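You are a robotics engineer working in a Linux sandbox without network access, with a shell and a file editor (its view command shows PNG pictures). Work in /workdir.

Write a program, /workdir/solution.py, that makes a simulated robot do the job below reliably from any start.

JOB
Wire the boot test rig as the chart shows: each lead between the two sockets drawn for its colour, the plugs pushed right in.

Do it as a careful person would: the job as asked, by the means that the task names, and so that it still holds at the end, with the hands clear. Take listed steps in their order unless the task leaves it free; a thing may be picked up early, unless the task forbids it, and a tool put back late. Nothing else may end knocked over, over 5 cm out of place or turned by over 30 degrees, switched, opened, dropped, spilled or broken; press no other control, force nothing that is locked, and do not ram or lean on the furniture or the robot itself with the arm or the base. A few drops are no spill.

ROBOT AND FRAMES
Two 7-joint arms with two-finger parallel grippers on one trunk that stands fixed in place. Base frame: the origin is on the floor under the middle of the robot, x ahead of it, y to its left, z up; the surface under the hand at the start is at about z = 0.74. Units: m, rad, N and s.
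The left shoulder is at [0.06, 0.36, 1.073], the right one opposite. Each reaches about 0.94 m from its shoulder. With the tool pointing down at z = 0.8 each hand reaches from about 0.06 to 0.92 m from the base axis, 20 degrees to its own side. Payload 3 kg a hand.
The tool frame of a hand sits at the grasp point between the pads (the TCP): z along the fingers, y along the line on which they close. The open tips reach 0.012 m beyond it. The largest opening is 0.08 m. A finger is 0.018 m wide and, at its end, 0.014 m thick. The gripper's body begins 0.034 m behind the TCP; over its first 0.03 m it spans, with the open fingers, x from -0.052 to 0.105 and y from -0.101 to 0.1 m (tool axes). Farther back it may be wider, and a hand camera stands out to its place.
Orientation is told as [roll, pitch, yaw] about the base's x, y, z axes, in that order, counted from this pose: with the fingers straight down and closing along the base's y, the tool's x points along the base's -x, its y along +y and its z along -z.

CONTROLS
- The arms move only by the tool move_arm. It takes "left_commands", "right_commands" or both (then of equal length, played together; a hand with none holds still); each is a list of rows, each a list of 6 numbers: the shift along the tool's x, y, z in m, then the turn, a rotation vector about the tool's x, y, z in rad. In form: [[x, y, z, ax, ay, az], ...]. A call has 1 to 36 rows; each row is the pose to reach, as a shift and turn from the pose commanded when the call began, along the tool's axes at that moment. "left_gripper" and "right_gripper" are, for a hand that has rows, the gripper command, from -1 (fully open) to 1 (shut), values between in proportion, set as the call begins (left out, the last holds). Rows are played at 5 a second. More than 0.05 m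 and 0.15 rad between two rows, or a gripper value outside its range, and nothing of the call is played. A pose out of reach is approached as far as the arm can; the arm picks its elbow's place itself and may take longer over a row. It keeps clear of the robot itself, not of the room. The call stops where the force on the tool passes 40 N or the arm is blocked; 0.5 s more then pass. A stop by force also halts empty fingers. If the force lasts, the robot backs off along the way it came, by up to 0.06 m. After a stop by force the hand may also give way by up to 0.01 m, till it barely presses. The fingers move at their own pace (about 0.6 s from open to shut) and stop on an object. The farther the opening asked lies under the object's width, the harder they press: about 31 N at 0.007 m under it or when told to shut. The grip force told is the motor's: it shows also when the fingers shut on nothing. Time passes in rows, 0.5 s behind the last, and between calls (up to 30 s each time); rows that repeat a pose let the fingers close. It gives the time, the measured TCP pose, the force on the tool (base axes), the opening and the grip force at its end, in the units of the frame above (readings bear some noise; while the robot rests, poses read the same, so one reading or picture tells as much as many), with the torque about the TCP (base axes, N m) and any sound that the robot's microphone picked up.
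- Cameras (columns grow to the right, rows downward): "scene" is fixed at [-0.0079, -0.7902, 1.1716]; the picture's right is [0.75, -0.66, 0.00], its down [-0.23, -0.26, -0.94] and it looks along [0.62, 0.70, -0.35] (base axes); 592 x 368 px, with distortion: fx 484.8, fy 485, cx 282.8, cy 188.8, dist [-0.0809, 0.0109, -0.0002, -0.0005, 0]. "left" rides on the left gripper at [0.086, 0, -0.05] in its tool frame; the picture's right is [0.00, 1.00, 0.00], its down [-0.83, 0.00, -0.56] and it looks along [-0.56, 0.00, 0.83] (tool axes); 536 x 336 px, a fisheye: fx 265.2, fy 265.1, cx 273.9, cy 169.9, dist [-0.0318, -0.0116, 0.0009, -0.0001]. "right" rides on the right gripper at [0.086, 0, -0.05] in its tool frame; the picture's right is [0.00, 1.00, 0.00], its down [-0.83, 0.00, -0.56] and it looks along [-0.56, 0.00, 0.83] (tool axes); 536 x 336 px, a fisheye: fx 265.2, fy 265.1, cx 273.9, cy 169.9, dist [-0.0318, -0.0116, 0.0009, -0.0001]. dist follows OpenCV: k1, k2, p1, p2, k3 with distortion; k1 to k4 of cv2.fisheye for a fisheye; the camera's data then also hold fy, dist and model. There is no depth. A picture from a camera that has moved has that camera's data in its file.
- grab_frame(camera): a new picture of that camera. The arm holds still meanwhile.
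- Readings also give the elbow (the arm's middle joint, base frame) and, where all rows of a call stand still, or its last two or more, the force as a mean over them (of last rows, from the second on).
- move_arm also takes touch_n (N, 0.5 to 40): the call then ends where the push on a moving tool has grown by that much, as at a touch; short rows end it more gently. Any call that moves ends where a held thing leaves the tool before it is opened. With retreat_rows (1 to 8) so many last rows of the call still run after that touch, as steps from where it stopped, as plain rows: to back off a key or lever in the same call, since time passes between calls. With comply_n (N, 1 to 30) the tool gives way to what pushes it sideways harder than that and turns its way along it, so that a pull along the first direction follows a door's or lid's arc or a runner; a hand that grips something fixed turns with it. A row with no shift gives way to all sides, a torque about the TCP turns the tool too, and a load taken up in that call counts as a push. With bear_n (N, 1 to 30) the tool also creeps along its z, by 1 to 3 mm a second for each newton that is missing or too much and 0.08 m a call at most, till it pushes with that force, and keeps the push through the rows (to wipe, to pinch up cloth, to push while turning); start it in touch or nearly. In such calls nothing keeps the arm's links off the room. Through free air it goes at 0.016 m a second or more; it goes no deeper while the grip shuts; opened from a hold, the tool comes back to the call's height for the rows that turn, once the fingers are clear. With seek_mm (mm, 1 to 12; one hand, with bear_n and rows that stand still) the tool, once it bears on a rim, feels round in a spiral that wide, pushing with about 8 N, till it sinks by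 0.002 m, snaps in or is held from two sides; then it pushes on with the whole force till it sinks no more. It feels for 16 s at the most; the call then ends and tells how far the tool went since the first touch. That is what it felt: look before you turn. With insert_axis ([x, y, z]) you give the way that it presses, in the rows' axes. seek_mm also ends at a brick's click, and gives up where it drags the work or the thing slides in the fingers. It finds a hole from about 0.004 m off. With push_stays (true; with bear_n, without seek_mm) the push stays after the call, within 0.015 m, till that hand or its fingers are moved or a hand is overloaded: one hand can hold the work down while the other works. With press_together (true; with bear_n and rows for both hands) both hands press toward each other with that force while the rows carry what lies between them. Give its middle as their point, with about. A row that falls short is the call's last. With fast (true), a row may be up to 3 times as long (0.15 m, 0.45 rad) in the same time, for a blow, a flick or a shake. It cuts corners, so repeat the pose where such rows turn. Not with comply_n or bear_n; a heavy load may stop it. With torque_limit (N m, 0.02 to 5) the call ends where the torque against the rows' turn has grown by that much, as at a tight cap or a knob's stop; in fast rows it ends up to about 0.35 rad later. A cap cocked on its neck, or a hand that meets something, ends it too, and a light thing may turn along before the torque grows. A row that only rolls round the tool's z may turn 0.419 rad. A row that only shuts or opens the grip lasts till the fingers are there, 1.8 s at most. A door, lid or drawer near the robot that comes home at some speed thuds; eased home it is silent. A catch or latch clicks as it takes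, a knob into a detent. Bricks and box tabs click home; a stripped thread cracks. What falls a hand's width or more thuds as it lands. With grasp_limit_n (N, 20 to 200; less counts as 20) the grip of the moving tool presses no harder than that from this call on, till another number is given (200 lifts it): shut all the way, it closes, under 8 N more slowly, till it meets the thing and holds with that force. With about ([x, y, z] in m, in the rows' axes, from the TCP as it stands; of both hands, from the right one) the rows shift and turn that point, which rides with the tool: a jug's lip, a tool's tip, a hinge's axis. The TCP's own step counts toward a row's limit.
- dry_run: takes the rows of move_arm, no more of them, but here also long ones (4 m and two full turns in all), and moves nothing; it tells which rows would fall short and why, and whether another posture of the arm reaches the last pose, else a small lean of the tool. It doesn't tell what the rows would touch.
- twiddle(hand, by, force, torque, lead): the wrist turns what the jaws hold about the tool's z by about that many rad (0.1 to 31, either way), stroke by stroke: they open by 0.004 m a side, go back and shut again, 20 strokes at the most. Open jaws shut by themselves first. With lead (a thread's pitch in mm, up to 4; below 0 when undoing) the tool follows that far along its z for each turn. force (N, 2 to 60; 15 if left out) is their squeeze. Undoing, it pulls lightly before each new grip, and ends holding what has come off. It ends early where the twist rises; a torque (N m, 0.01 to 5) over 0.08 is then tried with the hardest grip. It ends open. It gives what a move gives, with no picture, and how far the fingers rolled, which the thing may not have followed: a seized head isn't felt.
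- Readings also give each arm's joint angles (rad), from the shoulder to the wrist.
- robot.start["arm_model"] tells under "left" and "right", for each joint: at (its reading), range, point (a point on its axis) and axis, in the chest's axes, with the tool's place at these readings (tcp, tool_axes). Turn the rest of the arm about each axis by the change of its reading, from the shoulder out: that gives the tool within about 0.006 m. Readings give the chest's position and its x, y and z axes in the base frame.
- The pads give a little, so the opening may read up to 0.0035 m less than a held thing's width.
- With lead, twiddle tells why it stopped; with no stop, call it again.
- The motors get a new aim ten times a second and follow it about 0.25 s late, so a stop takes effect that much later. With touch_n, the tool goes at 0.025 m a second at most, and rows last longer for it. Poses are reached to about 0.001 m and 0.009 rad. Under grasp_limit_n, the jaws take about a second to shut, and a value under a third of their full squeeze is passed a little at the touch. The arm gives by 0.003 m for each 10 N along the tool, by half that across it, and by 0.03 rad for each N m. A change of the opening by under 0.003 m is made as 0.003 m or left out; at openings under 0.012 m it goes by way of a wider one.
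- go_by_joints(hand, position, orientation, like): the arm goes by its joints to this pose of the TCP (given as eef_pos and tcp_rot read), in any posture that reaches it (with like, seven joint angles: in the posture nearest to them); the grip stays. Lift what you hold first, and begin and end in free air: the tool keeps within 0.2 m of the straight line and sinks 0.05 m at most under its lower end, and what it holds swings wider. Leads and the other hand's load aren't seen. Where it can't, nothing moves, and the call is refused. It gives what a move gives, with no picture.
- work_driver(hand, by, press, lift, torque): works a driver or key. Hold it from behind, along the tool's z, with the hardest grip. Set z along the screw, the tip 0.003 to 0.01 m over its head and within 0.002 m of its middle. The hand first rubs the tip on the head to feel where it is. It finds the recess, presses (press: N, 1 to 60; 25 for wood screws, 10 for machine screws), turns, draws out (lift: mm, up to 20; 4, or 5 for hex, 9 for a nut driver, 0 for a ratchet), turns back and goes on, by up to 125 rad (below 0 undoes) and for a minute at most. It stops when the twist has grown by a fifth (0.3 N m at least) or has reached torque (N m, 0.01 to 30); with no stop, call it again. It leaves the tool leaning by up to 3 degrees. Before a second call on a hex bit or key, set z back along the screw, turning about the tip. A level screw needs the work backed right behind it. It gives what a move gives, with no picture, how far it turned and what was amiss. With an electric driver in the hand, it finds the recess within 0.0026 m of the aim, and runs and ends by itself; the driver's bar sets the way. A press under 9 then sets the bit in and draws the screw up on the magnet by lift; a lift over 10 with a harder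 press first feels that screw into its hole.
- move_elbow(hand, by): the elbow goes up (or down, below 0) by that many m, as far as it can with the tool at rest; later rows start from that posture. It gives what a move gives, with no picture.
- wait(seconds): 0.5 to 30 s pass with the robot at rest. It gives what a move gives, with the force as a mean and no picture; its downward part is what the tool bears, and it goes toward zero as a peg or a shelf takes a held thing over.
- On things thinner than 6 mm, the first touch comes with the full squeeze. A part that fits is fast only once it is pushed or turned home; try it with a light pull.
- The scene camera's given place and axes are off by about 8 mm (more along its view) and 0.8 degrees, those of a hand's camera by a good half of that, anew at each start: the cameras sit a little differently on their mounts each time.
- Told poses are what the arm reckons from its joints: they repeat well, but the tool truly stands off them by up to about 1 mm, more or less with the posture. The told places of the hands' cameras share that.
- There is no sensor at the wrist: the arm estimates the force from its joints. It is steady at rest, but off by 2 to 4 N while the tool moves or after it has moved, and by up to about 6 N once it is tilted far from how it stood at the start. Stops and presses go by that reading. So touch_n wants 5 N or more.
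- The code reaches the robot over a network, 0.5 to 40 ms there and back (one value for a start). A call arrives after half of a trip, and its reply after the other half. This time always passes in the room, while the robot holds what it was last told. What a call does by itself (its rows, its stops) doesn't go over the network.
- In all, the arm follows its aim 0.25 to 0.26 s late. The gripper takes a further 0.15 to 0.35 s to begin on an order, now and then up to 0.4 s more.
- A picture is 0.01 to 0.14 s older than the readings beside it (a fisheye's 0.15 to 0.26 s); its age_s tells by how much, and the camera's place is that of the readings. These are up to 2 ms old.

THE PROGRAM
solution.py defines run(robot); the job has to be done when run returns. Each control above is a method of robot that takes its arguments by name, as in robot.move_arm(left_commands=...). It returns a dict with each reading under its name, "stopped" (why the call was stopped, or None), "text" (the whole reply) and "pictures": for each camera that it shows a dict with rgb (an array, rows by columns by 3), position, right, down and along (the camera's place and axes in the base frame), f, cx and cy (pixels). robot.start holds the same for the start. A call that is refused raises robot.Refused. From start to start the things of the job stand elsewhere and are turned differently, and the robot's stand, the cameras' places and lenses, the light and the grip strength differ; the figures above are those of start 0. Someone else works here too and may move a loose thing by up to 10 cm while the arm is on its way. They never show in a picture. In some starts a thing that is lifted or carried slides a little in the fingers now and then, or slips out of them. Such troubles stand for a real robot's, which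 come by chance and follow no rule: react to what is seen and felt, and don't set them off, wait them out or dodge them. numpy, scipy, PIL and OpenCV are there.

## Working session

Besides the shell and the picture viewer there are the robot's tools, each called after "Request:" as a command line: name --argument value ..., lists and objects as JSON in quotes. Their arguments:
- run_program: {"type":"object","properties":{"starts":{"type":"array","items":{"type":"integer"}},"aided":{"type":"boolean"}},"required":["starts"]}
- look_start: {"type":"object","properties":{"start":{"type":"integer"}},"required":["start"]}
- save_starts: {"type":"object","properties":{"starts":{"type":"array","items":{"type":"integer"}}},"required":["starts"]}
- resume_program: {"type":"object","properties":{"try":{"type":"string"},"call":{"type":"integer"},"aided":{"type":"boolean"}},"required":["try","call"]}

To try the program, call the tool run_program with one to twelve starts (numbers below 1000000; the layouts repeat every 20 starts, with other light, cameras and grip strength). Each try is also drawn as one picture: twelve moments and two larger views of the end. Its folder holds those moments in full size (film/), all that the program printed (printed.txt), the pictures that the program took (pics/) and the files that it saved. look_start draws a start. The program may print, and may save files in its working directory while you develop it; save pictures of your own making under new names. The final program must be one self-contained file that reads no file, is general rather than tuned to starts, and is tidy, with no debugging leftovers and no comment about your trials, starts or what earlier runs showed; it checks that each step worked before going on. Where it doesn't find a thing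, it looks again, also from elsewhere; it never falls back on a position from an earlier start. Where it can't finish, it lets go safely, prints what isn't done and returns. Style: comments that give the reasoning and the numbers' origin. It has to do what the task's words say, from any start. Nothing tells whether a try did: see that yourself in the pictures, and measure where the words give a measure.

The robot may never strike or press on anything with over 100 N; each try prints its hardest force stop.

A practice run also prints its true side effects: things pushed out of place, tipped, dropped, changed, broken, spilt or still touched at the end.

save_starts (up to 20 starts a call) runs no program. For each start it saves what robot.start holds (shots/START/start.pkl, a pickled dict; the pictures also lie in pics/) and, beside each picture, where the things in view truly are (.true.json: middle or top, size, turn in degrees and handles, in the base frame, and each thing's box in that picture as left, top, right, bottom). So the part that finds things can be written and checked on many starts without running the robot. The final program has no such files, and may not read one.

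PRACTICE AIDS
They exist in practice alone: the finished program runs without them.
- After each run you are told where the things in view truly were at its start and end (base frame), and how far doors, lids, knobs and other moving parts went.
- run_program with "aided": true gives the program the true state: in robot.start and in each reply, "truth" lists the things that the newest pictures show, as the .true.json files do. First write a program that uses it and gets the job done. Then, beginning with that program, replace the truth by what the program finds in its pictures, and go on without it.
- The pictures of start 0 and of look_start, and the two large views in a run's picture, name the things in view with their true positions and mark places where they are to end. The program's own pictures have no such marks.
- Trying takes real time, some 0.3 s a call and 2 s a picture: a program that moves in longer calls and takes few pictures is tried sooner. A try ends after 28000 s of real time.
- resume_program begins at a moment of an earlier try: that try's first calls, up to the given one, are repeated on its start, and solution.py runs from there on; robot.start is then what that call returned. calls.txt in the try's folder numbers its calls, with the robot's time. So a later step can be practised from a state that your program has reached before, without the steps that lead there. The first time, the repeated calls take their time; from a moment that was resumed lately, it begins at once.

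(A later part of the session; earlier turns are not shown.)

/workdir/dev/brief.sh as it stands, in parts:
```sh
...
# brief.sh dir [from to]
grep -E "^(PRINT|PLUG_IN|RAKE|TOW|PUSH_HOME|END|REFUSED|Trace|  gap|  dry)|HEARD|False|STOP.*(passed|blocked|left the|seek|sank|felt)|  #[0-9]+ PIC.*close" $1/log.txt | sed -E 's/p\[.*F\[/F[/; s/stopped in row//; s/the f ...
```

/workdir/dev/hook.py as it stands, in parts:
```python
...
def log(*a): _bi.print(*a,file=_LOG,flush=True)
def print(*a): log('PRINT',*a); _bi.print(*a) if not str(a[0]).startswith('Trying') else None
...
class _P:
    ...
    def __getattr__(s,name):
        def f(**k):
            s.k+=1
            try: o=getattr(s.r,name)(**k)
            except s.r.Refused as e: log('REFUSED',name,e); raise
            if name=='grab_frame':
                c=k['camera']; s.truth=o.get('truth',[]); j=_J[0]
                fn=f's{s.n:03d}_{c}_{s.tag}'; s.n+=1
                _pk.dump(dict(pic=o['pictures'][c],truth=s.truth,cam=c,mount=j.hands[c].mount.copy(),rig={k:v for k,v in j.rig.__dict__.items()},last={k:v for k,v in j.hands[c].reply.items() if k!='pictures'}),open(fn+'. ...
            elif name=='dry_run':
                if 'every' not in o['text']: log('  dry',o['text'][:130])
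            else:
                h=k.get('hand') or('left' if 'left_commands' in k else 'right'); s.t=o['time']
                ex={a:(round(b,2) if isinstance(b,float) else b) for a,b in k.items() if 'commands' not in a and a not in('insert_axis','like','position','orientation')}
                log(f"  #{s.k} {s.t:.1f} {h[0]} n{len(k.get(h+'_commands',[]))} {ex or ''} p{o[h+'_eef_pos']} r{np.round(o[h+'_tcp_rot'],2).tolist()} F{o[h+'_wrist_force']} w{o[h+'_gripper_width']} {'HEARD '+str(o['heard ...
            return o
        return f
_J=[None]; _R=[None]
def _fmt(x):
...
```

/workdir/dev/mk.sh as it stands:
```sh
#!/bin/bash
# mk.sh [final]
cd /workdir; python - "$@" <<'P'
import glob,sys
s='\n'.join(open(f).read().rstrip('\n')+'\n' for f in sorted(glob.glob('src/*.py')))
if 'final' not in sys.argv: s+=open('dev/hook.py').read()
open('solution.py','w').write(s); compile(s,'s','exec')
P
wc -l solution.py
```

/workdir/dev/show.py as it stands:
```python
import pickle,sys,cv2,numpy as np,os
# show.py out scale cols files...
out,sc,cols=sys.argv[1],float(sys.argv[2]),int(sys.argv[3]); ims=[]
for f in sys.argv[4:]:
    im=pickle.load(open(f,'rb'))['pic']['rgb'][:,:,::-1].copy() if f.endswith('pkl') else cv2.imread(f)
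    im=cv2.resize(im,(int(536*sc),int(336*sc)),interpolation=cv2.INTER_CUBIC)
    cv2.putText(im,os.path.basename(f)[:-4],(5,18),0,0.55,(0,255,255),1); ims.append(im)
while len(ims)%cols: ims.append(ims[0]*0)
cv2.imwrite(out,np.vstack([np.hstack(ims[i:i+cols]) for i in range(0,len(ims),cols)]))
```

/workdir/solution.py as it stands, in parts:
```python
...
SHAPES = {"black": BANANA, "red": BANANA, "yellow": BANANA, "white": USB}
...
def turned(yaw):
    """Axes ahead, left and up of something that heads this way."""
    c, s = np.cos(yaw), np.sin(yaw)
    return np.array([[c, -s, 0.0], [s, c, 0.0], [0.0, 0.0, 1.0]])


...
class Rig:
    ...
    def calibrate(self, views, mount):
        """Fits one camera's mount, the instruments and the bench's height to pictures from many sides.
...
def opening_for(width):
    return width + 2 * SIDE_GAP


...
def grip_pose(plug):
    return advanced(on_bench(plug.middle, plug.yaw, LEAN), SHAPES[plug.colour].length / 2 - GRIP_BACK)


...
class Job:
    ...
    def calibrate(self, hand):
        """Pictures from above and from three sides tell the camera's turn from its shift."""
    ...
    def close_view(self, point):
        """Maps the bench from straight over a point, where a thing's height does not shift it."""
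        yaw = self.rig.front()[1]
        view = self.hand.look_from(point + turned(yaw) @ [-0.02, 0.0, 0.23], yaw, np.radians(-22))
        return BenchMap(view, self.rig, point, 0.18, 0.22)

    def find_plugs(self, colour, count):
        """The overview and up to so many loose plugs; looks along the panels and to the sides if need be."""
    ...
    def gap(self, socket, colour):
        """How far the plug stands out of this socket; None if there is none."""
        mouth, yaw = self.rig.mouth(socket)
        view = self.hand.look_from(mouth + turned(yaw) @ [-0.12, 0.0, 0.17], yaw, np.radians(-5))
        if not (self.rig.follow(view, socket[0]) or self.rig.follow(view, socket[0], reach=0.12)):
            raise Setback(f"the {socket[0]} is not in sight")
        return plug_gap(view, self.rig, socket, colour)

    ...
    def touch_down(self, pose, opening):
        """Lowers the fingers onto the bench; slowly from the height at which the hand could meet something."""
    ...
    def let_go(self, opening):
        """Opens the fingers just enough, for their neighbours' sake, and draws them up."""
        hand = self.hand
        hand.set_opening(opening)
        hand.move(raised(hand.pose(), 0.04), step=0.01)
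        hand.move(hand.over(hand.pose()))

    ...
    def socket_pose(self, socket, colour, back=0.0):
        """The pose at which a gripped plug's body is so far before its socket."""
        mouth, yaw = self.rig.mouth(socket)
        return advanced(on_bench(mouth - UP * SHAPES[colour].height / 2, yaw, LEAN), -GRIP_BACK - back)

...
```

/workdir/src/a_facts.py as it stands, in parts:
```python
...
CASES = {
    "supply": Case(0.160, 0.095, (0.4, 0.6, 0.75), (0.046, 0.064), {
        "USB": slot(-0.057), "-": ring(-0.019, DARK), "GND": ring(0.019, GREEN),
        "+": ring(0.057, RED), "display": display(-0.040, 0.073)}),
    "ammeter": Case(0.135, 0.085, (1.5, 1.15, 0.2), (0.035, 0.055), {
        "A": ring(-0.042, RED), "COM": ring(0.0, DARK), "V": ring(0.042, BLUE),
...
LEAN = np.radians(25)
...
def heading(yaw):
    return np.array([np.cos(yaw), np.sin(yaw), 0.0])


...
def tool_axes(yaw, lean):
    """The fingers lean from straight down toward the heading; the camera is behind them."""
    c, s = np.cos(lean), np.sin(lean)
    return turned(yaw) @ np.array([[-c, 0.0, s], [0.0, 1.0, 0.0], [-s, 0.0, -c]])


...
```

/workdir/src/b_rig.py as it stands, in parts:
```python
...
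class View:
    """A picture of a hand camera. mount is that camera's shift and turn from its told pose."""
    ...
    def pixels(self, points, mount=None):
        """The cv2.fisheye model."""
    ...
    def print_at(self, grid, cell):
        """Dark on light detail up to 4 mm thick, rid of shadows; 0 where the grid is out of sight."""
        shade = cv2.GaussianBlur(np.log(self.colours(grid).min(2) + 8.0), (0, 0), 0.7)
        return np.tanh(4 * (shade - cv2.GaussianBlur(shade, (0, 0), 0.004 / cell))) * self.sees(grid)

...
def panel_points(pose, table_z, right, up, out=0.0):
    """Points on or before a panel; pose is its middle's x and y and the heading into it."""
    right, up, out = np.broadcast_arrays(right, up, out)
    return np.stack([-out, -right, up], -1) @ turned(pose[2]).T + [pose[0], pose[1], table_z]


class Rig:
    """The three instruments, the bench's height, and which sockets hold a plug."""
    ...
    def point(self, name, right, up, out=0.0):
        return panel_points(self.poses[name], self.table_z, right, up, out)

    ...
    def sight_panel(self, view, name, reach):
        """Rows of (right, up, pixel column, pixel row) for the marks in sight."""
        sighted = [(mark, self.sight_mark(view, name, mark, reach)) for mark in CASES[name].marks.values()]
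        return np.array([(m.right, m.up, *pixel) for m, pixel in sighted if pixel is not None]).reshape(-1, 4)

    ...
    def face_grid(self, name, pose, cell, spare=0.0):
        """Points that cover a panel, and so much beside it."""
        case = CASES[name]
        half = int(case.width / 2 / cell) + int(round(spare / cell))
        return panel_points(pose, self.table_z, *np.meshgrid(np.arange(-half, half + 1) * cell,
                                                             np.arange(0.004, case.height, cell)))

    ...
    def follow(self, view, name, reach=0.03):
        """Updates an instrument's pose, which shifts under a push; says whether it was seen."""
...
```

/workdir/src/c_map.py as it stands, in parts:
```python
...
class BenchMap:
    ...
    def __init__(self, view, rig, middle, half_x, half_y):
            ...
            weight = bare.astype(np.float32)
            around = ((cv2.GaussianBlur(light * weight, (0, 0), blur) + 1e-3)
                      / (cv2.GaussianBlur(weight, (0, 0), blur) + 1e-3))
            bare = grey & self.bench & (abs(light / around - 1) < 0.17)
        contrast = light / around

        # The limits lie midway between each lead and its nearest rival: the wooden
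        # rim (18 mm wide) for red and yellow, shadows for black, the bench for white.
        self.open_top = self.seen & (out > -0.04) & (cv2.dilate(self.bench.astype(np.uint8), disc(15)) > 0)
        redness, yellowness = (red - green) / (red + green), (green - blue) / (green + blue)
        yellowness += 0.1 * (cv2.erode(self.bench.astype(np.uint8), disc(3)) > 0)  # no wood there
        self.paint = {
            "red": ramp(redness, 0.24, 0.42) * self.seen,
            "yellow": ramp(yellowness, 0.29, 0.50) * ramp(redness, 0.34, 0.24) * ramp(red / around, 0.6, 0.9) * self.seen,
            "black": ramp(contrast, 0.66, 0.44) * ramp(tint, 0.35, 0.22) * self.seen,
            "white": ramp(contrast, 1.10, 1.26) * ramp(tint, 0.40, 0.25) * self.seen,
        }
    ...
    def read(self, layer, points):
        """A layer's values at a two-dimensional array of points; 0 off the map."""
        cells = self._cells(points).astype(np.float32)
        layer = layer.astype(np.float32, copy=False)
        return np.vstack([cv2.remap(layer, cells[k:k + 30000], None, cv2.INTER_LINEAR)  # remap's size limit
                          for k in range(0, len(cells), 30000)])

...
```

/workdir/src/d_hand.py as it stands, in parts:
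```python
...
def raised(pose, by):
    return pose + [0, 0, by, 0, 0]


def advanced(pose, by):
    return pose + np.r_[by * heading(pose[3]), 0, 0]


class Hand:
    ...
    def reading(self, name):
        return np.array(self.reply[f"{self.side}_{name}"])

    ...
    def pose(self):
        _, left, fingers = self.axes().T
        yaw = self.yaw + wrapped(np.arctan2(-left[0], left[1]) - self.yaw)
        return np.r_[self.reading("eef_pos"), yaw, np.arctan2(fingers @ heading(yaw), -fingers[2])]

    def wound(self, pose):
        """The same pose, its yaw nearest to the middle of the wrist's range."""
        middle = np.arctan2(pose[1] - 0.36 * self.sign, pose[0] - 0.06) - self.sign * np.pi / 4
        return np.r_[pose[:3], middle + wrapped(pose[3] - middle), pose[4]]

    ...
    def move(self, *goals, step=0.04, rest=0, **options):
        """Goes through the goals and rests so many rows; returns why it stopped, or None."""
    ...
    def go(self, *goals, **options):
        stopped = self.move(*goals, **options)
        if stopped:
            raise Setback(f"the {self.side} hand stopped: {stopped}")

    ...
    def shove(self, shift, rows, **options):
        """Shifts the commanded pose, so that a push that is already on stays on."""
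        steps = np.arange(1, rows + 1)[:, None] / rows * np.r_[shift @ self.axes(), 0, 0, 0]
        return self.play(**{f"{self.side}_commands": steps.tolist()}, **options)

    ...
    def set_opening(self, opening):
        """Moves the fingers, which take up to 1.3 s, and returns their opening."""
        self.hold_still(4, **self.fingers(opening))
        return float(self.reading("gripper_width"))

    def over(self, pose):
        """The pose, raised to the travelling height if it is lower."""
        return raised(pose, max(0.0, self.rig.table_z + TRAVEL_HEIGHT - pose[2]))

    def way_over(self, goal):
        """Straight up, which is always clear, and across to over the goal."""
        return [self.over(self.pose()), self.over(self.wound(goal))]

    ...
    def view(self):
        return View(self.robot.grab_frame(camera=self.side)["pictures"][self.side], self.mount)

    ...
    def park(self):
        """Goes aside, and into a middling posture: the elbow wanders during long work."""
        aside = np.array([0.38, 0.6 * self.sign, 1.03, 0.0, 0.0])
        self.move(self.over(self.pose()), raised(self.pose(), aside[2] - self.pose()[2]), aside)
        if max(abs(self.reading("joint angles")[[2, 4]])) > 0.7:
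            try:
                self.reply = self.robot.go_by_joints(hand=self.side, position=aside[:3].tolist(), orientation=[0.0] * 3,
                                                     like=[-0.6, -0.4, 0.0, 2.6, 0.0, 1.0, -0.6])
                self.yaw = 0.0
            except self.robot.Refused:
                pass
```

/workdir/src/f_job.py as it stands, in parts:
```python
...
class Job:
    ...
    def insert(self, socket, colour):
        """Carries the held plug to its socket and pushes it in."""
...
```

View /workdir/runs/006_start12/film.png

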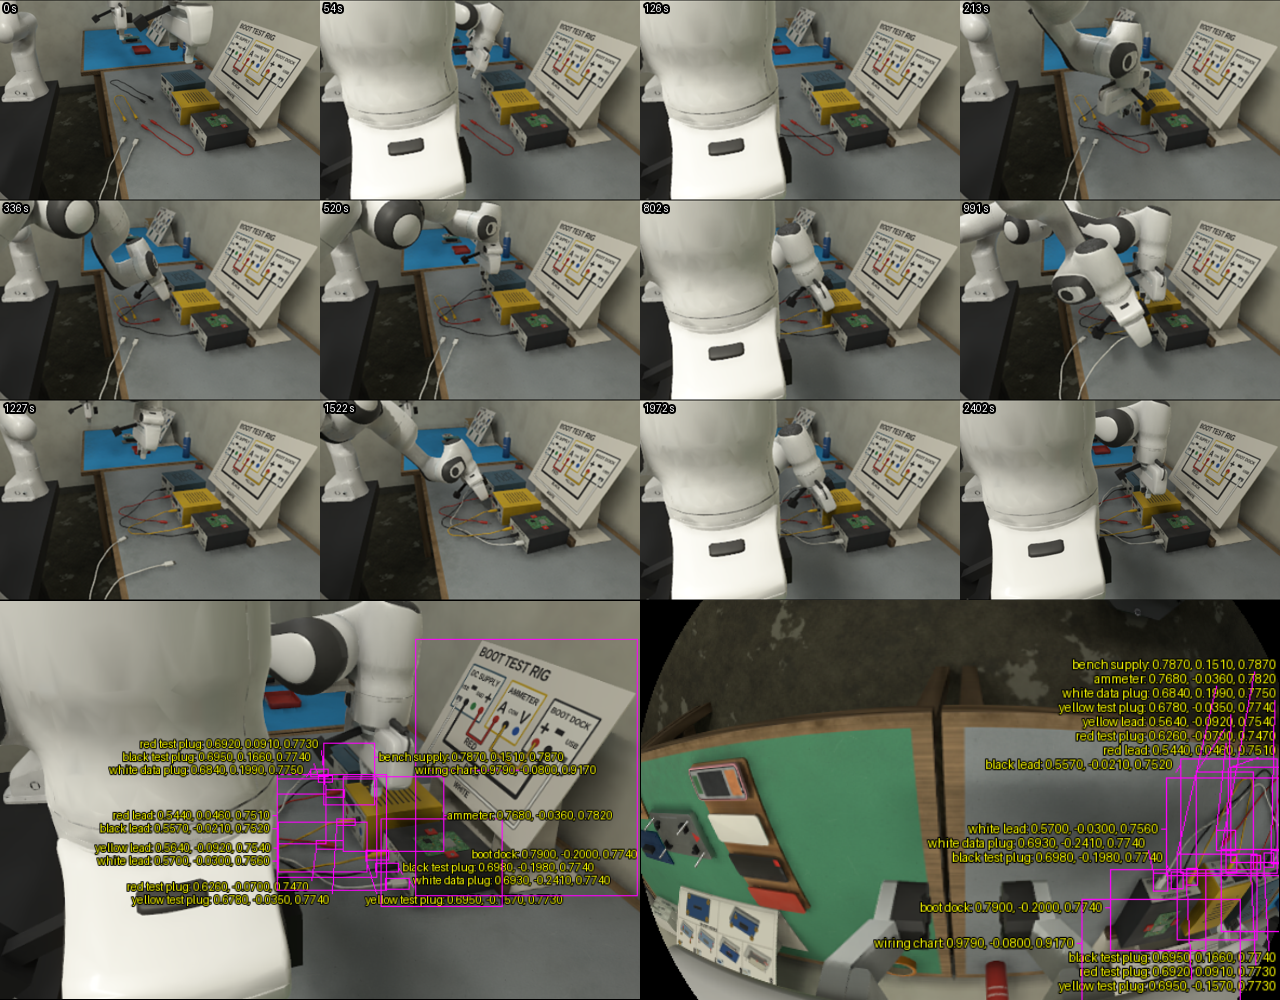

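```bash
cd /workdir && grep -n "INSERT.*white" runs/006_start12/log.txt | cut -d: -f1 | while read n; do sed -n "$((n-4)),$((n+19))p" runs/006_start12/log.txt | sed -E "s/stopped in row//; s/the force on the tool changed by as much as was asked/touch/; s/np.float64//; s/the commanded pose now lies.*/CP/" | grep -v -E "n1 |gripper': 0.[34]| n[0-9]+  p\[.*0.87" | cut -c1-250 | awk '/LAY_DOWN|gap \(/{print; exit} {print}'; echo; done; python dev/show.py v/a.png 1.3 2 $(ls runs/006_start12/*insert.pkl | tail -4)
```

```text
  #769 1239.5 r n24 {'touch_n': 10.0} p[0.5651, -0.2839, 0.756] r[-0.0, -0.44, 0.03] F[-1.2, -0.1, 0.8] w0.0252  
  #770 1241.2 r n4 {'right_gripper': 1.0} p[0.5651, -0.284, 0.756] r[-0.0, -0.44, 0.03] F[-1.3, -0.1, 0.7] w0.0151  
INSERT (dock USB) white
  #773 PIC s114_right_insert
  follow  dock -> True 0.82 err 0.7 1.1 0.9d
  #775 1251.8 r n24 {'touch_n': 10.0} p[0.673, -0.2364, 0.7854] r[-0.0, -0.44, -0.02] F[-0.9, 0.6, 0.9] w0.0151  
  #777 1255.9 r n16 {'touch_n': 6.0} p[0.6826, -0.2364, 0.7861] r[0.0, -0.43, -0.01] F[-2.1, 0.1, 0.2] w0.0151  STOP  14 (right hand): touch; CP
  #778 1272.8 r n10 {'bear_n': 10, 'seek_mm': 5} p[0.6855, -0.2409, 0.7887] r[-0.02, -0.43, 0.02] F[-9.7, 14.4, 4.2] w0.0151  
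  #779 1275.2 r n9  p[0.6484, -0.249, 0.7864] r[-0.01, -0.43, -0.01] F[0.0, -1.0, 2.1] w0.0151  
LAY_DOWN [0.582, -0.225, 0.756, -0.015, 0.436] 0.0250

  #791 1301.4 r n24 {'touch_n': 10.0} p[0.5826, -0.2231, 0.7551] r[0.0, -0.44, 0.23] F[-0.8, 0.2, 0.8] w0.0252  
  #792 1303.1 r n4 {'right_gripper': 1.0} p[0.5825, -0.2231, 0.7551] r[0.0, -0.44, 0.23] F[-0.8, 0.4, 1.0] w0.0151  
INSERT (dock USB) white
  #795 PIC s117_right_insert
  follow  dock -> True 0.81 err 2.4 -0.2 0.8d
  #797 1313.6 r n24 {'touch_n': 10.0} p[0.6478, -0.2471, 0.7863] r[-0.0, -0.43, -0.04] F[-1.4, 0.5, -1.2] w0.0151  
  #799 1318.2 r n16 {'touch_n': 6.0} p[0.6603, -0.2467, 0.7851] r[-0.0, -0.44, -0.03] F[-0.1, 1.2, -2.0] w0.0151  STOP  16 (right hand): touch; CP
PRESS -0.0322 0.0500
  #800 1319.7 r n5 {'touch_n': (25.86)} p[0.6616, -0.2466, 0.7851] r[-0.0, -0.43, -0.03] F[-9.6, 1.2, -0.2] w0.0151  
  #801 1321.2 r n5 {'touch_n': (16.37)} p[0.6667, -0.2478, 0.7851] r[-0.0, -0.43, -0.04] F[-10.4, -1.9, 0.5] w0.0151  
  #802 1322.7 r n5 {'touch_n': (15.67)} p[0.6712, -0.2478, 0.785] r[-0.0, -0.43, -0.04] F[-11.1, -1.3, 0.7] w0.0151  
  #803 1324.2 r n5 {'touch_n': (14.95)} p[0.6774, -0.2487, 0.7852] r[-0.0, -0.43, -0.04] F[-9.2, -0.1, -2.2] w0.0151  
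  #804 1325.7 r n5 {'touch_n': (16.81)} p[0.681, -0.2487, 0.7851] r[-0.01, -0.43, -0.04] F[-12.0, -1.1, -0.2] w0.0151  
  #805 1327.3 r n5 {'touch_n': (14.04)} p[0.6843, -0.2488, 0.7851] r[-0.0, -0.43, -0.04] F[-15.9, -2.4, 1.1] w0.0151  
  #806 1329.1 r n5 {'touch_n': (10.19)} p[0.6862, -0.2488, 0.7852] r[-0.0, -0.43, -0.04] F[-2.6, -2.1, -0.9] w0.0151  STOP  5 (right hand): touch; CP
  #808 1332.3 r n5  p[0.6868, -0.247, 0.8251] r[-0.0, -0.44, -0.03] F[-1.2, -1.2, -0.4] w0.0281  
  #810 1335.4 r n8  p[0.6462, -0.2459, 0.8878] r[0.0, 0.09, -0.04] F[-0.9, 0.4, 0.7] w0.0281  

  #818 1350.9 r n24 {'touch_n': 10.0} p[0.4309, -0.1177, 0.755] r[0.0, -0.44, 0.92] F[0.8, -0.3, 2.0] w0.0252  
  #819 1352.6 r n4 {'right_gripper': 1.0} p[0.4309, -0.1178, 0.755] r[-0.0, -0.44, 0.92] F[0.7, -0.7, 1.8] w0.0151  
INSERT (supply USB) white
  #822 PIC s121_right_insert
  follow  supply -> True 0.53 err 5.5 -0.7 -0.8d
  #824 1365.7 r n24 {'touch_n': 10.0} p[0.659, 0.2004, 0.7861] r[0.0, -0.44, 0.08] F[0.4, -0.2, 0.0] w0.0151  
  #826 1369.9 r n16 {'touch_n': 6.0} p[0.6699, 0.2011, 0.7855] r[0.0, -0.44, 0.08] F[-2.1, -1.4, 1.0] w0.0151  STOP  15 (right hand): touch; CP
  #827 1386.9 r n10 {'bear_n': 10, 'seek_mm': 5} p[0.6777, 0.2013, 0.7839] r[-0.02, -0.42, 0.09] F[-8.1, 0.5, -1.6] w0.0151  
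  #828 1389.2 r n9  p[0.6409, 0.1969, 0.7845] r[0.0, -0.42, 0.08] F[1.5, 0.0, 0.4] w0.0151  
LAY_DOWN [0.568, 0.192, 0.756, 0.084, 0.436] 0.0250

  #841 1415.8 r n24 {'touch_n': 10.0} p[0.5705, 0.1915, 0.7546] r[0.0, -0.43, 0.61] F[0.6, 0.4, 2.2] w0.0252  
  #842 1417.7 r n4 {'right_gripper': 1.0} p[0.5703, 0.1917, 0.7545] r[0.0, -0.44, 0.61] F[0.6, 0.1, 1.9] w0.0151  
INSERT (supply USB) white
  #845 PIC s124_right_insert
  follow  supply -> True 0.55 err 5.5 -1.4 -0.7d
  #847 1428.8 r n24 {'touch_n': 10.0} p[0.6592, 0.198, 0.7853] r[-0.0, -0.44, 0.09] F[-0.4, 0.1, 0.7] w0.0151  
  #849 1432.8 r n15 {'touch_n': 6.0} p[0.6697, 0.2009, 0.7859] r[-0.0, -0.44, 0.09] F[-0.8, -0.7, 0.9] w0.0151  STOP  14 (right hand): touch; CP
  #850 1443.7 r n10 {'bear_n': 10, 'seek_mm': 5} p[0.6759, 0.1997, 0.7892] r[0.0, -0.42, 0.08] F[-4.0, 1.0, 0.3] w0.0151  STOP  10 (right hand): it sank and bears again, or is held from two sides
PRESS 0.0826 0.0500
  #851 1445.2 r n5 {'touch_n': (22.1)} p[0.6768, 0.2008, 0.7897] r[-0.0, -0.41, 0.08] F[-18.6, -3.1, 3.3] w0.0151  
  #852 1446.2 r n5 {'touch_n': (7.21)} p[0.6773, 0.2012, 0.7899] r[0.0, -0.42, 0.08] F[-3.8, 4.0, -0.2] w0.0151  STOP  2 (right hand): touch; CP
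  #854 1449.8 r n5  p[0.6769, 0.1995, 0.829] r[0.0, -0.42, 0.08] F[-1.5, -1.7, -0.3] w0.0281  
  #856 1452.3 r n8  p[0.6637, 0.1983, 0.8821] r[-0.0, -0.1, 0.08] F[-0.9, 0.4, 1.6] w0.0281  
  #857 PIC s125_right_gap
  follow  supply -> True 0.69 err 4.1 -1.0 0.2d
  gap (supply USB) white -> None true [5.7, 1.7, -2.0]
```

View /workdir/v/a.png

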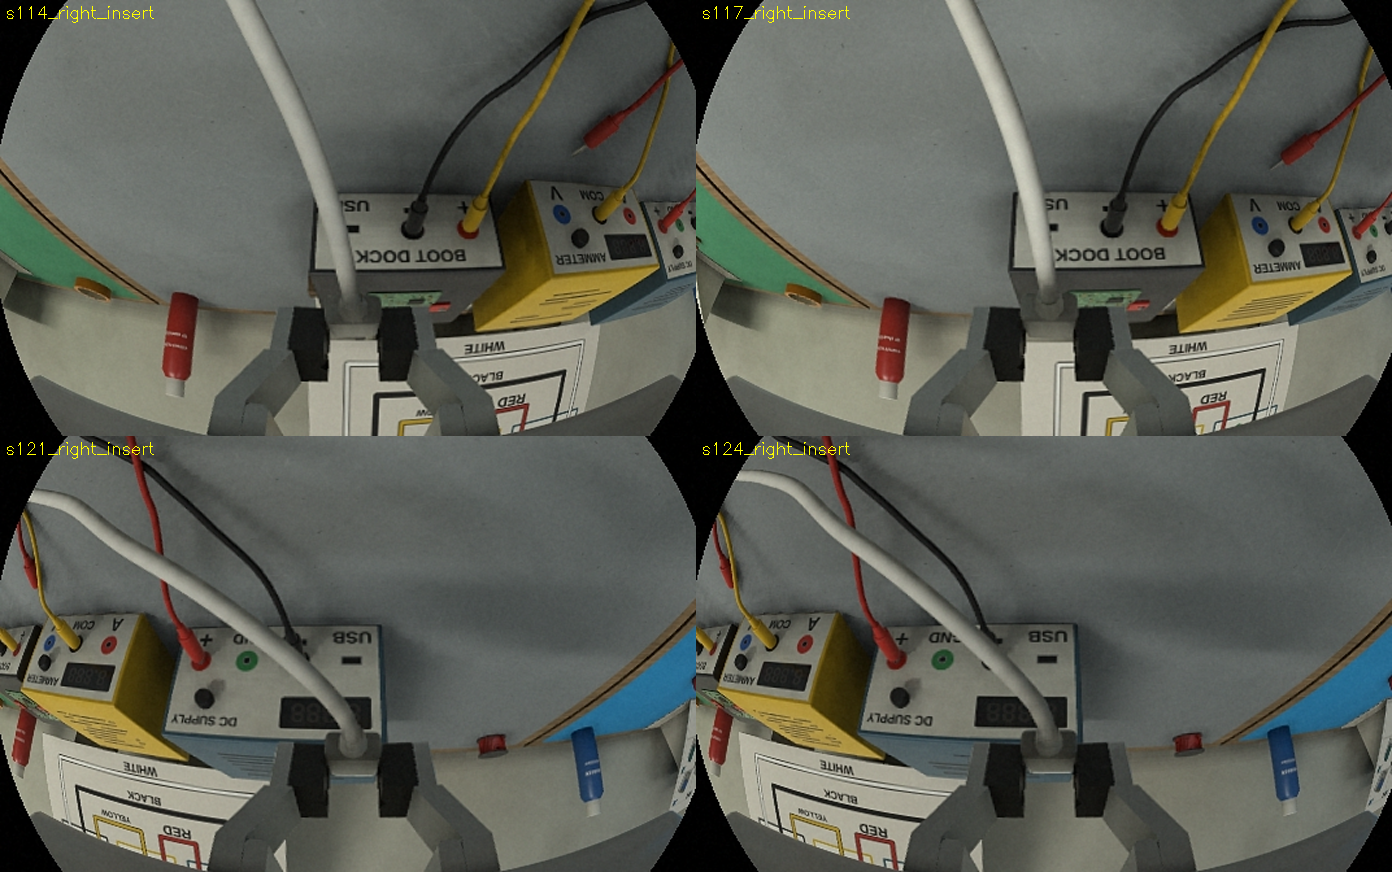

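```bash
cd /workdir && cat > dev/lib.py <<'E'
import sys,glob,time,pickle,os
exec(''.join(open(f).read() for f in sorted(glob.glob('/workdir/src/*.py'))))
def load(f): return pickle.load(open(f,'rb'))
NM={'bench supply':'supply','ammeter':'ammeter','boot dock':'dock'}
def tpose(T): return {NM[t['name']]:np.r_[(np.array(t['centre'])-0.08*heading(np.radians(t['yaw']+90)))[:2],np.radians(t['yaw']+90)] for t in T if t['name'] in NM}
def restore(f):
    d=load(f); rig=Rig(); rig.__dict__.update(d['rig']); return d,rig,View(d['pic'],d['mount'])
def tool(d):
    h=d['cam']; return np.array(d['last'][h+'_eef_pos']),Rotation.from_euler('xyz',d['last'][h+'_tcp_rot']).as_matrix()@tool_axes(0,0)
E
cat > dev/t4.py <<'E'
exec(open('dev/lib.py').read())
for f in sorted(glob.glob('runs/006_start12/*insert.pkl')):
    d=load(f); p,R=tool(d); F=R@tool_axes(0,LEAN).T
    for t in d['truth']:
        if 'plug' in t['name'] and np.linalg.norm(t['centre']-p)<0.03: print(f[-22:-11],t['name'][:5],np.round(F.T@(t['centre']-p)*1000,1),t['tilt'],round((t['yaw']-np.degrees(np.arctan2(F[1,0],F[0,0])))%180-90,1),t.get('foot_top_z'))
# full fit of mounts over all pictures with truth poses
for h in('left','right'):
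    F=sorted(glob.glob(f'runs/006_start12/s*{h}*.pkl'))[:40]; mount=load(F[-1])['mount'].copy(); print(h,'mine',np.round(mount*1000,1))
    for reach in(0.006,0.003):
        data=[]
        for f in F:
            d=load(f); rig=Rig(); rig.poses=tpose(d['truth']); v=View(d['pic'],mount)
            for n in rig.poses:
                m=rig.sight_panel(v,n,reach)
                if len(m): data.append((v,rig.point(n,m[:,0],m[:,1]),m[:,2:]))
        fit=least_squares(lambda x:np.concatenate([(v.pixels(P,x)-u).ravel() for v,P,u in data]),mount,loss='cauchy',f_scale=0.7,x_scale=0.005); mount[:]=fit.x
    print(h,'true',np.round(mount*1000,1),np.median(abs(fit.fun)))
d,rig,v=restore('runs/006_start12/s010_left_overview.pkl'); T=tpose(d['truth']); print(rig.table_z,{n:np.round((rig.poses[n]-T[n])*1000,1) for n in T})
d,rig,v=restore('runs/006_start12/s005_right_calibrate.pkl'); print(rig.table_z,{n:np.round((rig.poses[n]-T[n])*1000,1) for n in T})
E
python dev/t4.py
```

```text
2/s012_left black [10.2  0.2 -9.7] 90 0.2 [0.859, 0.871]
2/s018_left black [10.6 -0.1 -9.2] 90 -0.5 [0.859, 0.872]
/s026_right red t [10.1  0.8 -9.1] 89 0.1 [0.858, 0.873]
2/s047_left yello [ 9.5 -0.7 -9.7] 90 -0.5 [0.859, 0.871]
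2/s051_left yello [  9.   -0.  -10.7] 90 -0.6 [0.858, 0.872]
/s114_right white [  6.5   0.1 -11. ] 88 1.0 [0.859, 0.869]
/s117_right white [  5.4  -0.4 -10.7] 90 1.0 [0.86, 0.868]
/s121_right white [ 7.2  0.7 -8.8] 90 0.2 [0.862, 0.871]
/s124_right white [  7.4   0.4 -10.3] 90 1.3 [0.861, 0.87]
left mine [-2.3 -4.8  3.1 -1.8  2.8  2.6]
left true [-1.1 -5.1  2.3 -4.2  0.5  6.3] 0.28868532031465577
right mine [  1.8   3.6  -1.1 -15.7   2.    6.1]
right true [  1.2   5.   -2.2 -12.9   1.7   0.3] 0.2580020313276634
0.7400749273367283 {'ammeter': array([-0.7,  0.2, -6.2]), 'supply': array([ 0.5, -0.3, -1.2]), 'dock': array([ -1.4,   0.8, -13.4])}
0.7396235321920679 {'ammeter': array([-0.4, -0.2,  6.3]), 'supply': array([-1.3, -1.3,  9.1]), 'dock': array([ 1.2, -0.2,  1.7])}
```

```bash
cd /workdir && cat > dev/t5.py <<'E'
exec(open('dev/lib.py').read())
for k in('s026','s027','s114','s117','s121','s124','s125'):
    f=glob.glob(f'runs/006_start12/{k}*')[0]; d,rig,v=restore(f); T=tpose(d['truth']); n='dock' if k in('s114','s117') else 'supply'
    rig.follow(v,n); a=rig.poses[n].copy()
    rig.poses[n]=T[n].copy(); m=rig.sight_panel(v,n,0.008)
    fit=least_squares(lambda p:(v.pixels(panel_points(p,rig.table_z,m[:,0],m[:,1]))-m[:,2:]).ravel(),T[n]) if len(m)>1 else None
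    print(k,np.round((T[n]-a)*1000,1),len(m),None if fit is None else np.round((T[n]-fit.x)*1000,1),np.round(d['last']['right_joint angles'],1), np.round((v.told_place-tool(d)[0])@tool(d)[1],4))
d,rig,v=restore('runs/006_start12/s121_right_insert.pkl')
ims=[np.clip(rig.faces[n][0.001]*127+127,0,255).astype(np.uint8)[::-1] for n in CASES]; rig.follow(v,'supply')
ims.append(np.clip(v.print_at(rig.face_grid('supply',rig.poses['supply'],0.001),0.001)*127+127,0,255).astype(np.uint8)[::-1])
cv2.imwrite('v/a.png',cv2.resize(np.hstack([np.pad(i,((0,95-len(i)),(0,4))) for i in ims]),None,fx=2,fy=2))
E
python dev/t5.py
```

```text
s026 [-0.4  0.9 12. ] 4 [0.5 1.7 7.2] [ 0.5  0.6  0.2  1.8 -0.9  0.5  1.3] [ 0.0867 -0.0002 -0.0503]
s027 [0.5 0.2 3.2] 5 [0.6 0.5 2.2] [ 0.3  1.   0.5  1.1 -0.4  1.2  0.7] [ 0.0864 -0.0002 -0.0507]
s114 [ 0.7  1.1 15.1] 3 [ 0.4  0.3 30.2] [ 0.7  0.3 -0.4  2.5  0.1 -0.   0.2] [ 0.0862 -0.0001 -0.0505]
s117 [ 2.4 -0.2 14.7] 2 [ 2.4  0.1 12.3] [ 0.9  0.3 -0.5  2.5  0.7 -0.1 -0.3] [ 0.0865 -0.0002 -0.051 ]
s121 [  5.5  -0.3 -13.9] 3 [ 6.2 -0.8 -8.3] [ 1.5  1.1 -0.9  1.5  0.7  0.6  0.5] [ 0.0863 -0.0002 -0.0505]
s124 [  5.6  -1.  -12.8] 3 [ 6.6 -1.5 -6.8] [ 1.5  1.1 -0.9  1.5  0.7  0.6  0.5] [ 0.0863 -0.0001 -0.0508]
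s125 [ 4.1 -0.8  2.8] 4 [ 4.2 -0.8 -2.4] [ 0.9  1.4 -0.6  0.4  0.6  1.4  0.6] [ 0.0862 -0.0004 -0.0507]
```

View /workdir/v/a.png

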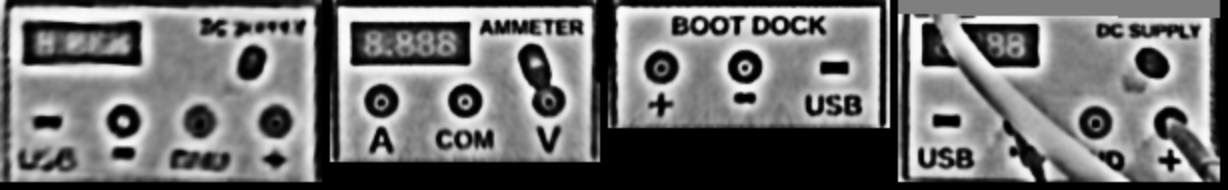

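```bash
cd /workdir && python - <<'E'
def rep(f,a,b):
    s=open(f).read(); assert a in s,(f,a); open(f,'w').write(s.replace(a,b))
rep('src/d_hand.py','''        self.move(self.over(self.pose()), raised(self.pose(), aside[2] - self.pose()[2]), aside)
''','''        self.move(self.over(self.pose()))
        # Toward the trunk first: a stretched arm can't rise.
        self.move(self.pose() + [-0.1, 0.0, 0.02, 0.0, 0.0] * (self.pose()[0] > 0.5), aside)
'''.replace('[-0.1, 0.0, 0.02, 0.0, 0.0] * (self.pose()[0] > 0.5)','[min(0.0, 0.5 - self.pose()[0]), 0, 0, 0, 0]'))
rep('src/c_map.py','(out > -0.04) & (cv2.dilate','(out > -0.005) & (cv2.dilate')
rep('dev/hook.py',"s.k+=1\n","s.k+=1\n            if s.t>_CAP: raise RuntimeError('dev time cap')\n")
rep('dev/hook.py',"_J=[None];","_CAP=1100; _J=[None];")
rep('dev/hook.py',"round(b,2) if isinstance(b,float)","round(float(b),2) if isinstance(b,float)")
rep('dev/hook.py',"o['stopped'].replace('; the commanded pose is now the measured one','')","o['stopped'].split('; the comm')[0].replace('the force on the tool changed by as much as was asked','touch').replace('stopped in row ','').replace(' hand)',')')")
E
cat > dev/x1.py <<'E'

def _run(robot):
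    job=Job(robot); rig=job.rig; job.hand=job.hands['left']; hand=job.hands['right']; job.calibrate(hand)
    for colour,socket in(('white',('dock','USB')),('red',('ammeter','A'))):
        ov,plugs=job.find_plugs(colour,2); rough=min(plugs,key=lambda p:p.middle[0])
        plug=min(job.close_view(rough.middle).plugs(colour),key=lambda p:np.linalg.norm(p.middle-rough.middle)); sh=SHAPES[colour]
        job.touch_down(grip_pose(plug),opening_for(sh.width)); hand.set_opening(0.0)
        hand.go(*hand.way_over(job.socket_pose(socket,colour,0.09)),step=0.025,rest=2); rig.follow(hand.view(),socket[0])
        home=hand.wound(job.socket_pose(socket,colour)); F=turned(home[3])
        hand.go(hand.over(advanced(home,-0.06)),advanced(home,-sh.pin-0.02),step=0.015,rest=2)
        for l,u in [(0,0)]+[(a,0) for a in(1,-1,2,-2,3,-3,4,-4)]+[(0,a) for a in(1,-1,2,-2,3,-3,4,-4)]+[(0,0)]:
            h=home+np.r_[F@[0,l/1000,u/1000],0,0]
            hand.move(advanced(h,-sh.pin-0.005),step=0.01,rest=2)
            hand.move(advanced(h,0.001),step=0.001,touch_n=6.0)
            log('PROBE',colour,l,u,np.round((hand.pose()-home)[:3]@F*1000+[sh.pin*1000,0,0],1),hand.reading('wrist_force'))
            hand.move(advanced(h,-sh.pin-0.005),step=0.004)
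            if l==0 and u in(0,-4) or l==-4:
                hand.move(advanced(h,-sh.pin-0.03),step=0.01,rest=2); rig.follow(hand.view(),socket[0]); home=hand.wound(job.socket_pose(socket,colour))
                p=hand.pose()
                for t in _R[0].truth:
                    if 'plug' in t['name'] and np.linalg.norm(t['centre']-p[:3])<0.03: log('PROBE inhand',np.round((t['centre']-p[:3])@F*1000,1),t['tilt'])
        hand.move(advanced(home,-sh.pin-0.005),step=0.01,rest=2)
        for k in range(30):
            hand.shove(0.002*heading(home[3]),2)
            log('PROBE push',colour,k,np.round((hand.pose()-home)[:3]@F*1000+[sh.pin*1000,0,0],1),hand.reading('wrist_force'),hand.snapped)
            if hand.snapped or hand.reply['stopped']: break
        hand.snapped=False
        job.let_go(opening_for(sh.width)+0.003); job.gap(socket,colour)
E
dev/mk.sh; cat dev/x1.py >> solution.py
```

```text
1305 solution.py
```

Request:
run_program --starts '[12]' --aided true

```text
start 12: the program ran to its end; ended at 328 s after 220 calls; force stops 1, the hardest at 44 N; side effects: none; picture: runs/007_start12/film.png
truly, at the start (base frame, m): black lead middle [0.528, 0.282, 0.743]; black test plug middle [0.582, 0.119, 0.746], turned 26.0 degrees; black test plug middle [0.625, 0.14, 0.746], turned 26.0 degrees; red lead middle [0.619, -0.176, 0.743]; red test plug middle [0.54, -0.073, 0.746], turned 27.0 degrees; red test plug middle [0.582, -0.051, 0.746], turned 27.0 degrees; yellow lead middle [0.485, 0.121, 0.743]; yellow test plug middle [0.475, -0.008, 0.746], turned 7.0 degrees; yellow test plug middle [0.523, -0.003, 0.746], turned 7.0 degrees; white lead middle [0.399, -0.289, 0.722]; white data plug middle [0.449, -0.133,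 0.744], turned -26.0 degrees; white data plug middle [0.491, -0.155, 0.744], turned -28.0 degrees; bench supply middle [0.782, 0.149, 0.787], turned -86.0 degrees; boot dock middle [0.789, -0.192, 0.774], turned -90.0 degrees; ammeter middle [0.764, -0.035, 0.782], turned -92.0 degrees
truly, at the end (base frame, m): black lead middle [0.528, 0.282, 0.743]; black test plug middle [0.582, 0.119, 0.746], turned 26.0 degrees; black test plug middle [0.625, 0.14, 0.746], turned 26.0 degrees; red lead middle [0.526, 0.015, 0.745]; red test plug middle [0.673, 0.01, 0.748], turned -102.0 degrees; red test plug middle [0.62, -0.042, 0.746], turned -87.0 degrees; yellow lead middle [0.486, 0.121, 0.743]; yellow test plug middle [0.488, -0.005, 0.746], turned 16.0 degrees; yellow test plug middle [0.523, -0.003, 0.746], turned 7.0 degrees; white lead middle [0.52, -0.303, 0.743]; white data plug middle [0.683, -0.233, 0.744], turned -67.0 degrees; white data plug middle [0.505, -0.151, 0.744], turned 21.0 degrees; ammeter middle [0.783, -0.04, 0.782], turned -96.0 degrees; bench supply middle [0.782, 0.149, 0.787], turned -86.0 degrees; boot dock middle [0.79, -0.191, 0.774], turned -90.0 degrees; wiring chart middle [0.979, -0.08, 0.917], turned -93.0 degrees
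```

```bash
cd /workdir; grep -E "PROBE|follow|gap|END|Error|PRINT" runs/007_start12/log.txt | cut -c1-120
```

```text
  follow  supply -> True 0.65 err 0.6 -0.9 0.0d
  follow  ammeter -> True 0.90 err 1.7 -1.3 0.5d
  follow  dock -> True 0.69 err 2.0 -1.5 0.2d
  follow  dock -> True 0.89 err 1.9 -0.9 1.0d
PROBE white 0 0 [ 3.6 -0.4  0.1] [-3.  0.  2.]
  follow  dock -> False 0.19 err 2.9 -0.9 1.0d
PROBE inhand [  7.1  -0.9 -10.1] 87
PROBE white 1 0 [ 2.4 -0.1 -0.1] [ 0.7 -1.4  1.4]
PROBE white -1 0 [ 3.6 -0.7  0.2] [-2.  -1.5  1.9]
PROBE white 2 0 [0.9 1.5 0.3] [-1.7  0.8  1.2]
PROBE white -2 0 [ 1.4 -1.9  0.2] [ 0.5 -0.3  2.3]
PROBE white 3 0 [1.  3.4 0.2] [-1.7 -0.1  0.6]
PROBE white -3 0 [ 1.2 -2.7  0.2] [-0.7 -0.2  1.3]
PROBE white 4 0 [0.8 4.2 0. ] [-2.1  0.   0.6]
PROBE white -4 0 [ 1.1 -4.   0.2] [-1.4  1.4  0.7]
  follow  dock -> False 0.19 err 2.9 -0.9 1.0d
PROBE inhand [  7.1  -0.4 -10.1] 87
PROBE white 0 1 [ 3.8 -0.2  0.7] [-1.7  0.  -0.1]
PROBE white 0 -1 [ 2.5 -0.  -0.9] [0.5 0.6 0.1]
PROBE white 0 2 [ 1.1 -0.3  2.1] [-2.1  1.3  2.6]
PROBE white 0 -2 [ 4.  -0.3 -2. ] [-0.4 -0.3 -0.1]
PROBE white 0 3 [ 1.  -0.4  3.3] [-2.6 -0.5 -0.6]
PROBE white 0 -3 [ 3.4 -0.  -3.1] [-2.4  0.1  0.7]
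PROBE white 0 4 [ 0.8 -0.1  3.5] [-1.2  0.2  0.6]
PROBE white 0 -4 [ 4.4 -0.2 -4.1] [-0.9  0.9  0.8]
  follow  dock -> False 0.10 err 2.9 -0.9 1.0d
PROBE inhand [ 7.5 -0.7 -9.8] 94
PROBE white 0 0 [ 1.2  0.1 -0.4] [-2.1 -0.9  1.2]
  follow  dock -> False 0.17 err 2.9 -0.9 1.0d
PROBE inhand [ 7.8 -0.3 -9.6] 94
PROBE push white 0 [-3.1  0.1 -0.3] [-0.9 -0.1  0.2] False
PROBE push white 1 [-1.3 -0.4  0. ] [-1.3 -0.1  0.2] False
PROBE push white 2 [ 0.9  0.3 -0.2] [-1.   0.6  0.7] False
PROBE push white 3 [ 1.1  0.2 -0.4] [-6.8  0.7  1.7] False
PROBE push white 4 [ 1.1  0.2 -0.3] [-14.1  -1.    3.4] False
PROBE push white 5 [ 2.  -0.4 -0.6] [-16.8  -0.2   2.2] False
PROBE push white 6 [ 2.1 -0.4 -0.5] [-22.1   0.    3.6] False
PROBE push white 7 [ 2.2 -0.4 -0.8] [-29.   -1.1   5. ] False
PROBE push white 8 [ 3.  -0.  -2.3] [-30.1  -0.6   3.3] False
PROBE push white 9 [ 4.3  0.8 -3.3] [-30.8  -0.2   0.2] False
PROBE push white 10 [ 5.5  0.7 -3.8] [-32.4  -0.2  -0.4] False
PROBE push white 11 [ 7.4  0.6 -5.2] [-32.3   0.1  -1.8] False
PROBE push white 12 [ 9.2  0.8 -5.2] [-32.3   0.7  -3.1] False
PROBE push white 13 [10.9  0.9 -5.5] [-32.1   0.6  -2.9] False
PROBE push white 14 [13.   0.6 -5.7] [-32.2   0.4  -3.3] False
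PROBE push white 15 [15.2  0.9 -6. ] [-30.7   0.2  -6. ] False
PROBE push white 16 [19.7  1.  -5.6] [-24.2   0.8  -5. ] False
PROBE push white 17 [19.7  1.  -5.6] [-29.3   0.6  -3.2] False
PROBE push white 18 [19.7  1.  -5.6] [-35.5  -0.7  -1.6] False
PROBE push white 19 [19.8  1.  -5.5] [-41.4   0.   -0.3] False
PROBE push white 20 [19.7  1.1 -5.9] [-4.6  0.4  1.5] False
  #111 PIC s012_right_gap
  follow  dock -> True 0.97 err 0.8 -1.0 0.4d
  gap (dock USB) white -> 0.0100 true [9.5, 2.0, 27.0]
  follow  supply -> True 0.66 err 0.4 -0.8 0.1d
  follow  ammeter -> True 0.91 err 1.6 -1.2 0.5d
  follow  dock -> True 0.68 err 1.7 -1.0 0.4d
  follow  ammeter -> True 0.79 err 4.2 -2.0 0.1d
PROBE red 0 0 [2.2 0.9 0.3] [-1.9  1.6  1. ]
  follow  ammeter -> False 0.07 err 4.2 -2.0 0.1d
PROBE inhand [10.6  0.1 -7.4] 91
PROBE red 1 0 [ 2.3  1.9 -0.4] [-0.4  0.   1.2]
PROBE red -1 0 [ 2.2 -0.8 -0.8] [-0.7  0.9  1.9]
PROBE red 2 0 [ 2.3  1.5 -0.1] [-0.4  1.4  0.8]
PROBE red -2 0 [ 2.2 -2.2  0. ] [-2.4  0.1  1.3]
PROBE red 3 0 [2.6 3.  0. ] [-1.1 -0.1  0.7]
PROBE red -3 0 [ 2.4 -2.7 -0.3] [-2.4 -1.7  0.1]
PROBE red 4 0 [ 2.5  4.  -0.1] [0.3 1.4 2.1]
PROBE red -4 0 [ 2.2 -4.4 -0.1] [-0.9  0.   1.6]
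  follow  ammeter -> False 0.06 err 4.2 -2.0 0.1d
PROBE inhand [10.4  0.8 -6.7] 92
PROBE red 0 1 [2.5 0.6 0.6] [-2.7 -1.  -1.1]
PROBE red 0 -1 [ 2.3  0.2 -1.2] [-4.4 -0.9 -0.5]
PROBE red 0 2 [ 2.6 -0.3  2.2] [-2.3  0.6 -0.6]
PROBE red 0 -2 [ 2.5  0.4 -2.7] [-1.9 -0.2  0.1]
PROBE red 0 3 [2.6 0.  3. ] [-3.5  0.6  1. ]
PROBE red 0 -3 [ 3.3 -0.5 -3.6] [-3.1 -0.6  0.2]
PROBE red 0 4 [ 2.7 -0.3  3.6] [-1.4 -0.3  1.6]
PROBE red 0 -4 [ 3.6 -0.6 -3.9] [-1.5 -3.1  1.5]
  follow  ammeter -> False 0.03 err 4.2 -2.0 0.1d
PROBE inhand [10.4  0.5 -7. ] 92
PROBE red 0 0 [ 2.5  0.7 -0.1] [-3.8  0.   1.3]
  follow  ammeter -> False 0.07 err 4.2 -2.0 0.1d
PROBE inhand [10.4  0.4 -6.8] 92
PROBE push red 0 [-3.1 -0.3  0. ] [-2.   0.6  0.2] False
PROBE push red 1 [-1.5 -0.6  0.3] [-2.3  0.8  1. ] False
PROBE push red 2 [ 0.7 -0.4 -0.1] [-2.  0.  1.] False
PROBE push red 3 [ 2.3 -0.6  0.2] [-1.9  0.2  0.8] False
PROBE push red 4 [ 2.7 -0.1  0. ] [-8.9 -1.3  1.8] False
PROBE push red 5 [3.1 0.6 0. ] [-13.1  -1.5   2.6] False
PROBE push red 6 [ 4.7  1.2 -0.3] [-12.3   0.2   1. ] False
PROBE push red 7 [5.9 2.  0.4] [-14.2   0.    1.2] False
PROBE push red 8 [ 7.3  2.3 -0.3] [-14.4   1.1   1.1] False
PROBE push red 9 [8.5 2.6 0.1] [-13.8   2.8   0.3] False
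PROBE push red 10 [12.6  2.6  0.3] [-9.6  2.6  0.5] False
PROBE push red 11 [14.7  2.3  0.3] [-10.2   2.2   2.5] False
PROBE push red 12 [16.8  2.4  0.7] [-10.3   1.5   2.5] False
PROBE push red 13 [18.1  2.3  0.6] [-9.9  2.8  1.6] False
PROBE push red 14 [20.2  2.5  0.4] [-11.9   1.8   2.9] False
PROBE push red 15 [22.5  2.5  0.6] [-10.4   2.3   2.5] False
PROBE push red 16 [25.   2.5  0.6] [-10.3   2.3   2. ] False
PROBE push red 17 [26.4  2.4  0.6] [-9.4  2.9  1.3] False
PROBE push red 18 [26.4  2.4  0.6] [-14.3   1.8   2.3] False
PROBE push red 19 [26.9  2.6 -0.7] [-18.8   0.6   1.4] False
PROBE push red 20 [27.5  2.6 -2. ] [-22.6   0.6  -1.1] False
PROBE push red 21 [29.3  2.6 -3.5] [-21.9   1.7  -2.8] False
PROBE push red 22 [30.7  2.5 -4. ] [-22.4   1.9  -4.1] False
PROBE push red 23 [32.5  2.6 -4.4] [-21.5   2.5  -4.4] False
PROBE push red 24 [34.9  2.4 -4.5] [-21.2   1.9  -4.9] False
PROBE push red 25 [42.3  2.1 -1.4] [-11.6   2.8  -2.1] False
PROBE push red 26 [42.5  2.1 -1.4] [-13.8   2.4  -3.6] False
PROBE push red 27 [44.4  1.9 -2.1] [-15.    3.   -3.6] False
PROBE push red 28 [46.4  2.1 -1.3] [-14.8   2.   -3.4] False
PROBE push red 29 [46.8  2.1 -1.2] [-20.6   1.2  -2.5] False
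  #220 PIC s020_right_gap
  follow  ammeter -> True 0.72 err 1.9 -1.6 0.5d
  gap (ammeter A) red -> None true [23.1, 3.8, 26.0]
END sim 327.6 calls 220 cpu 11
```

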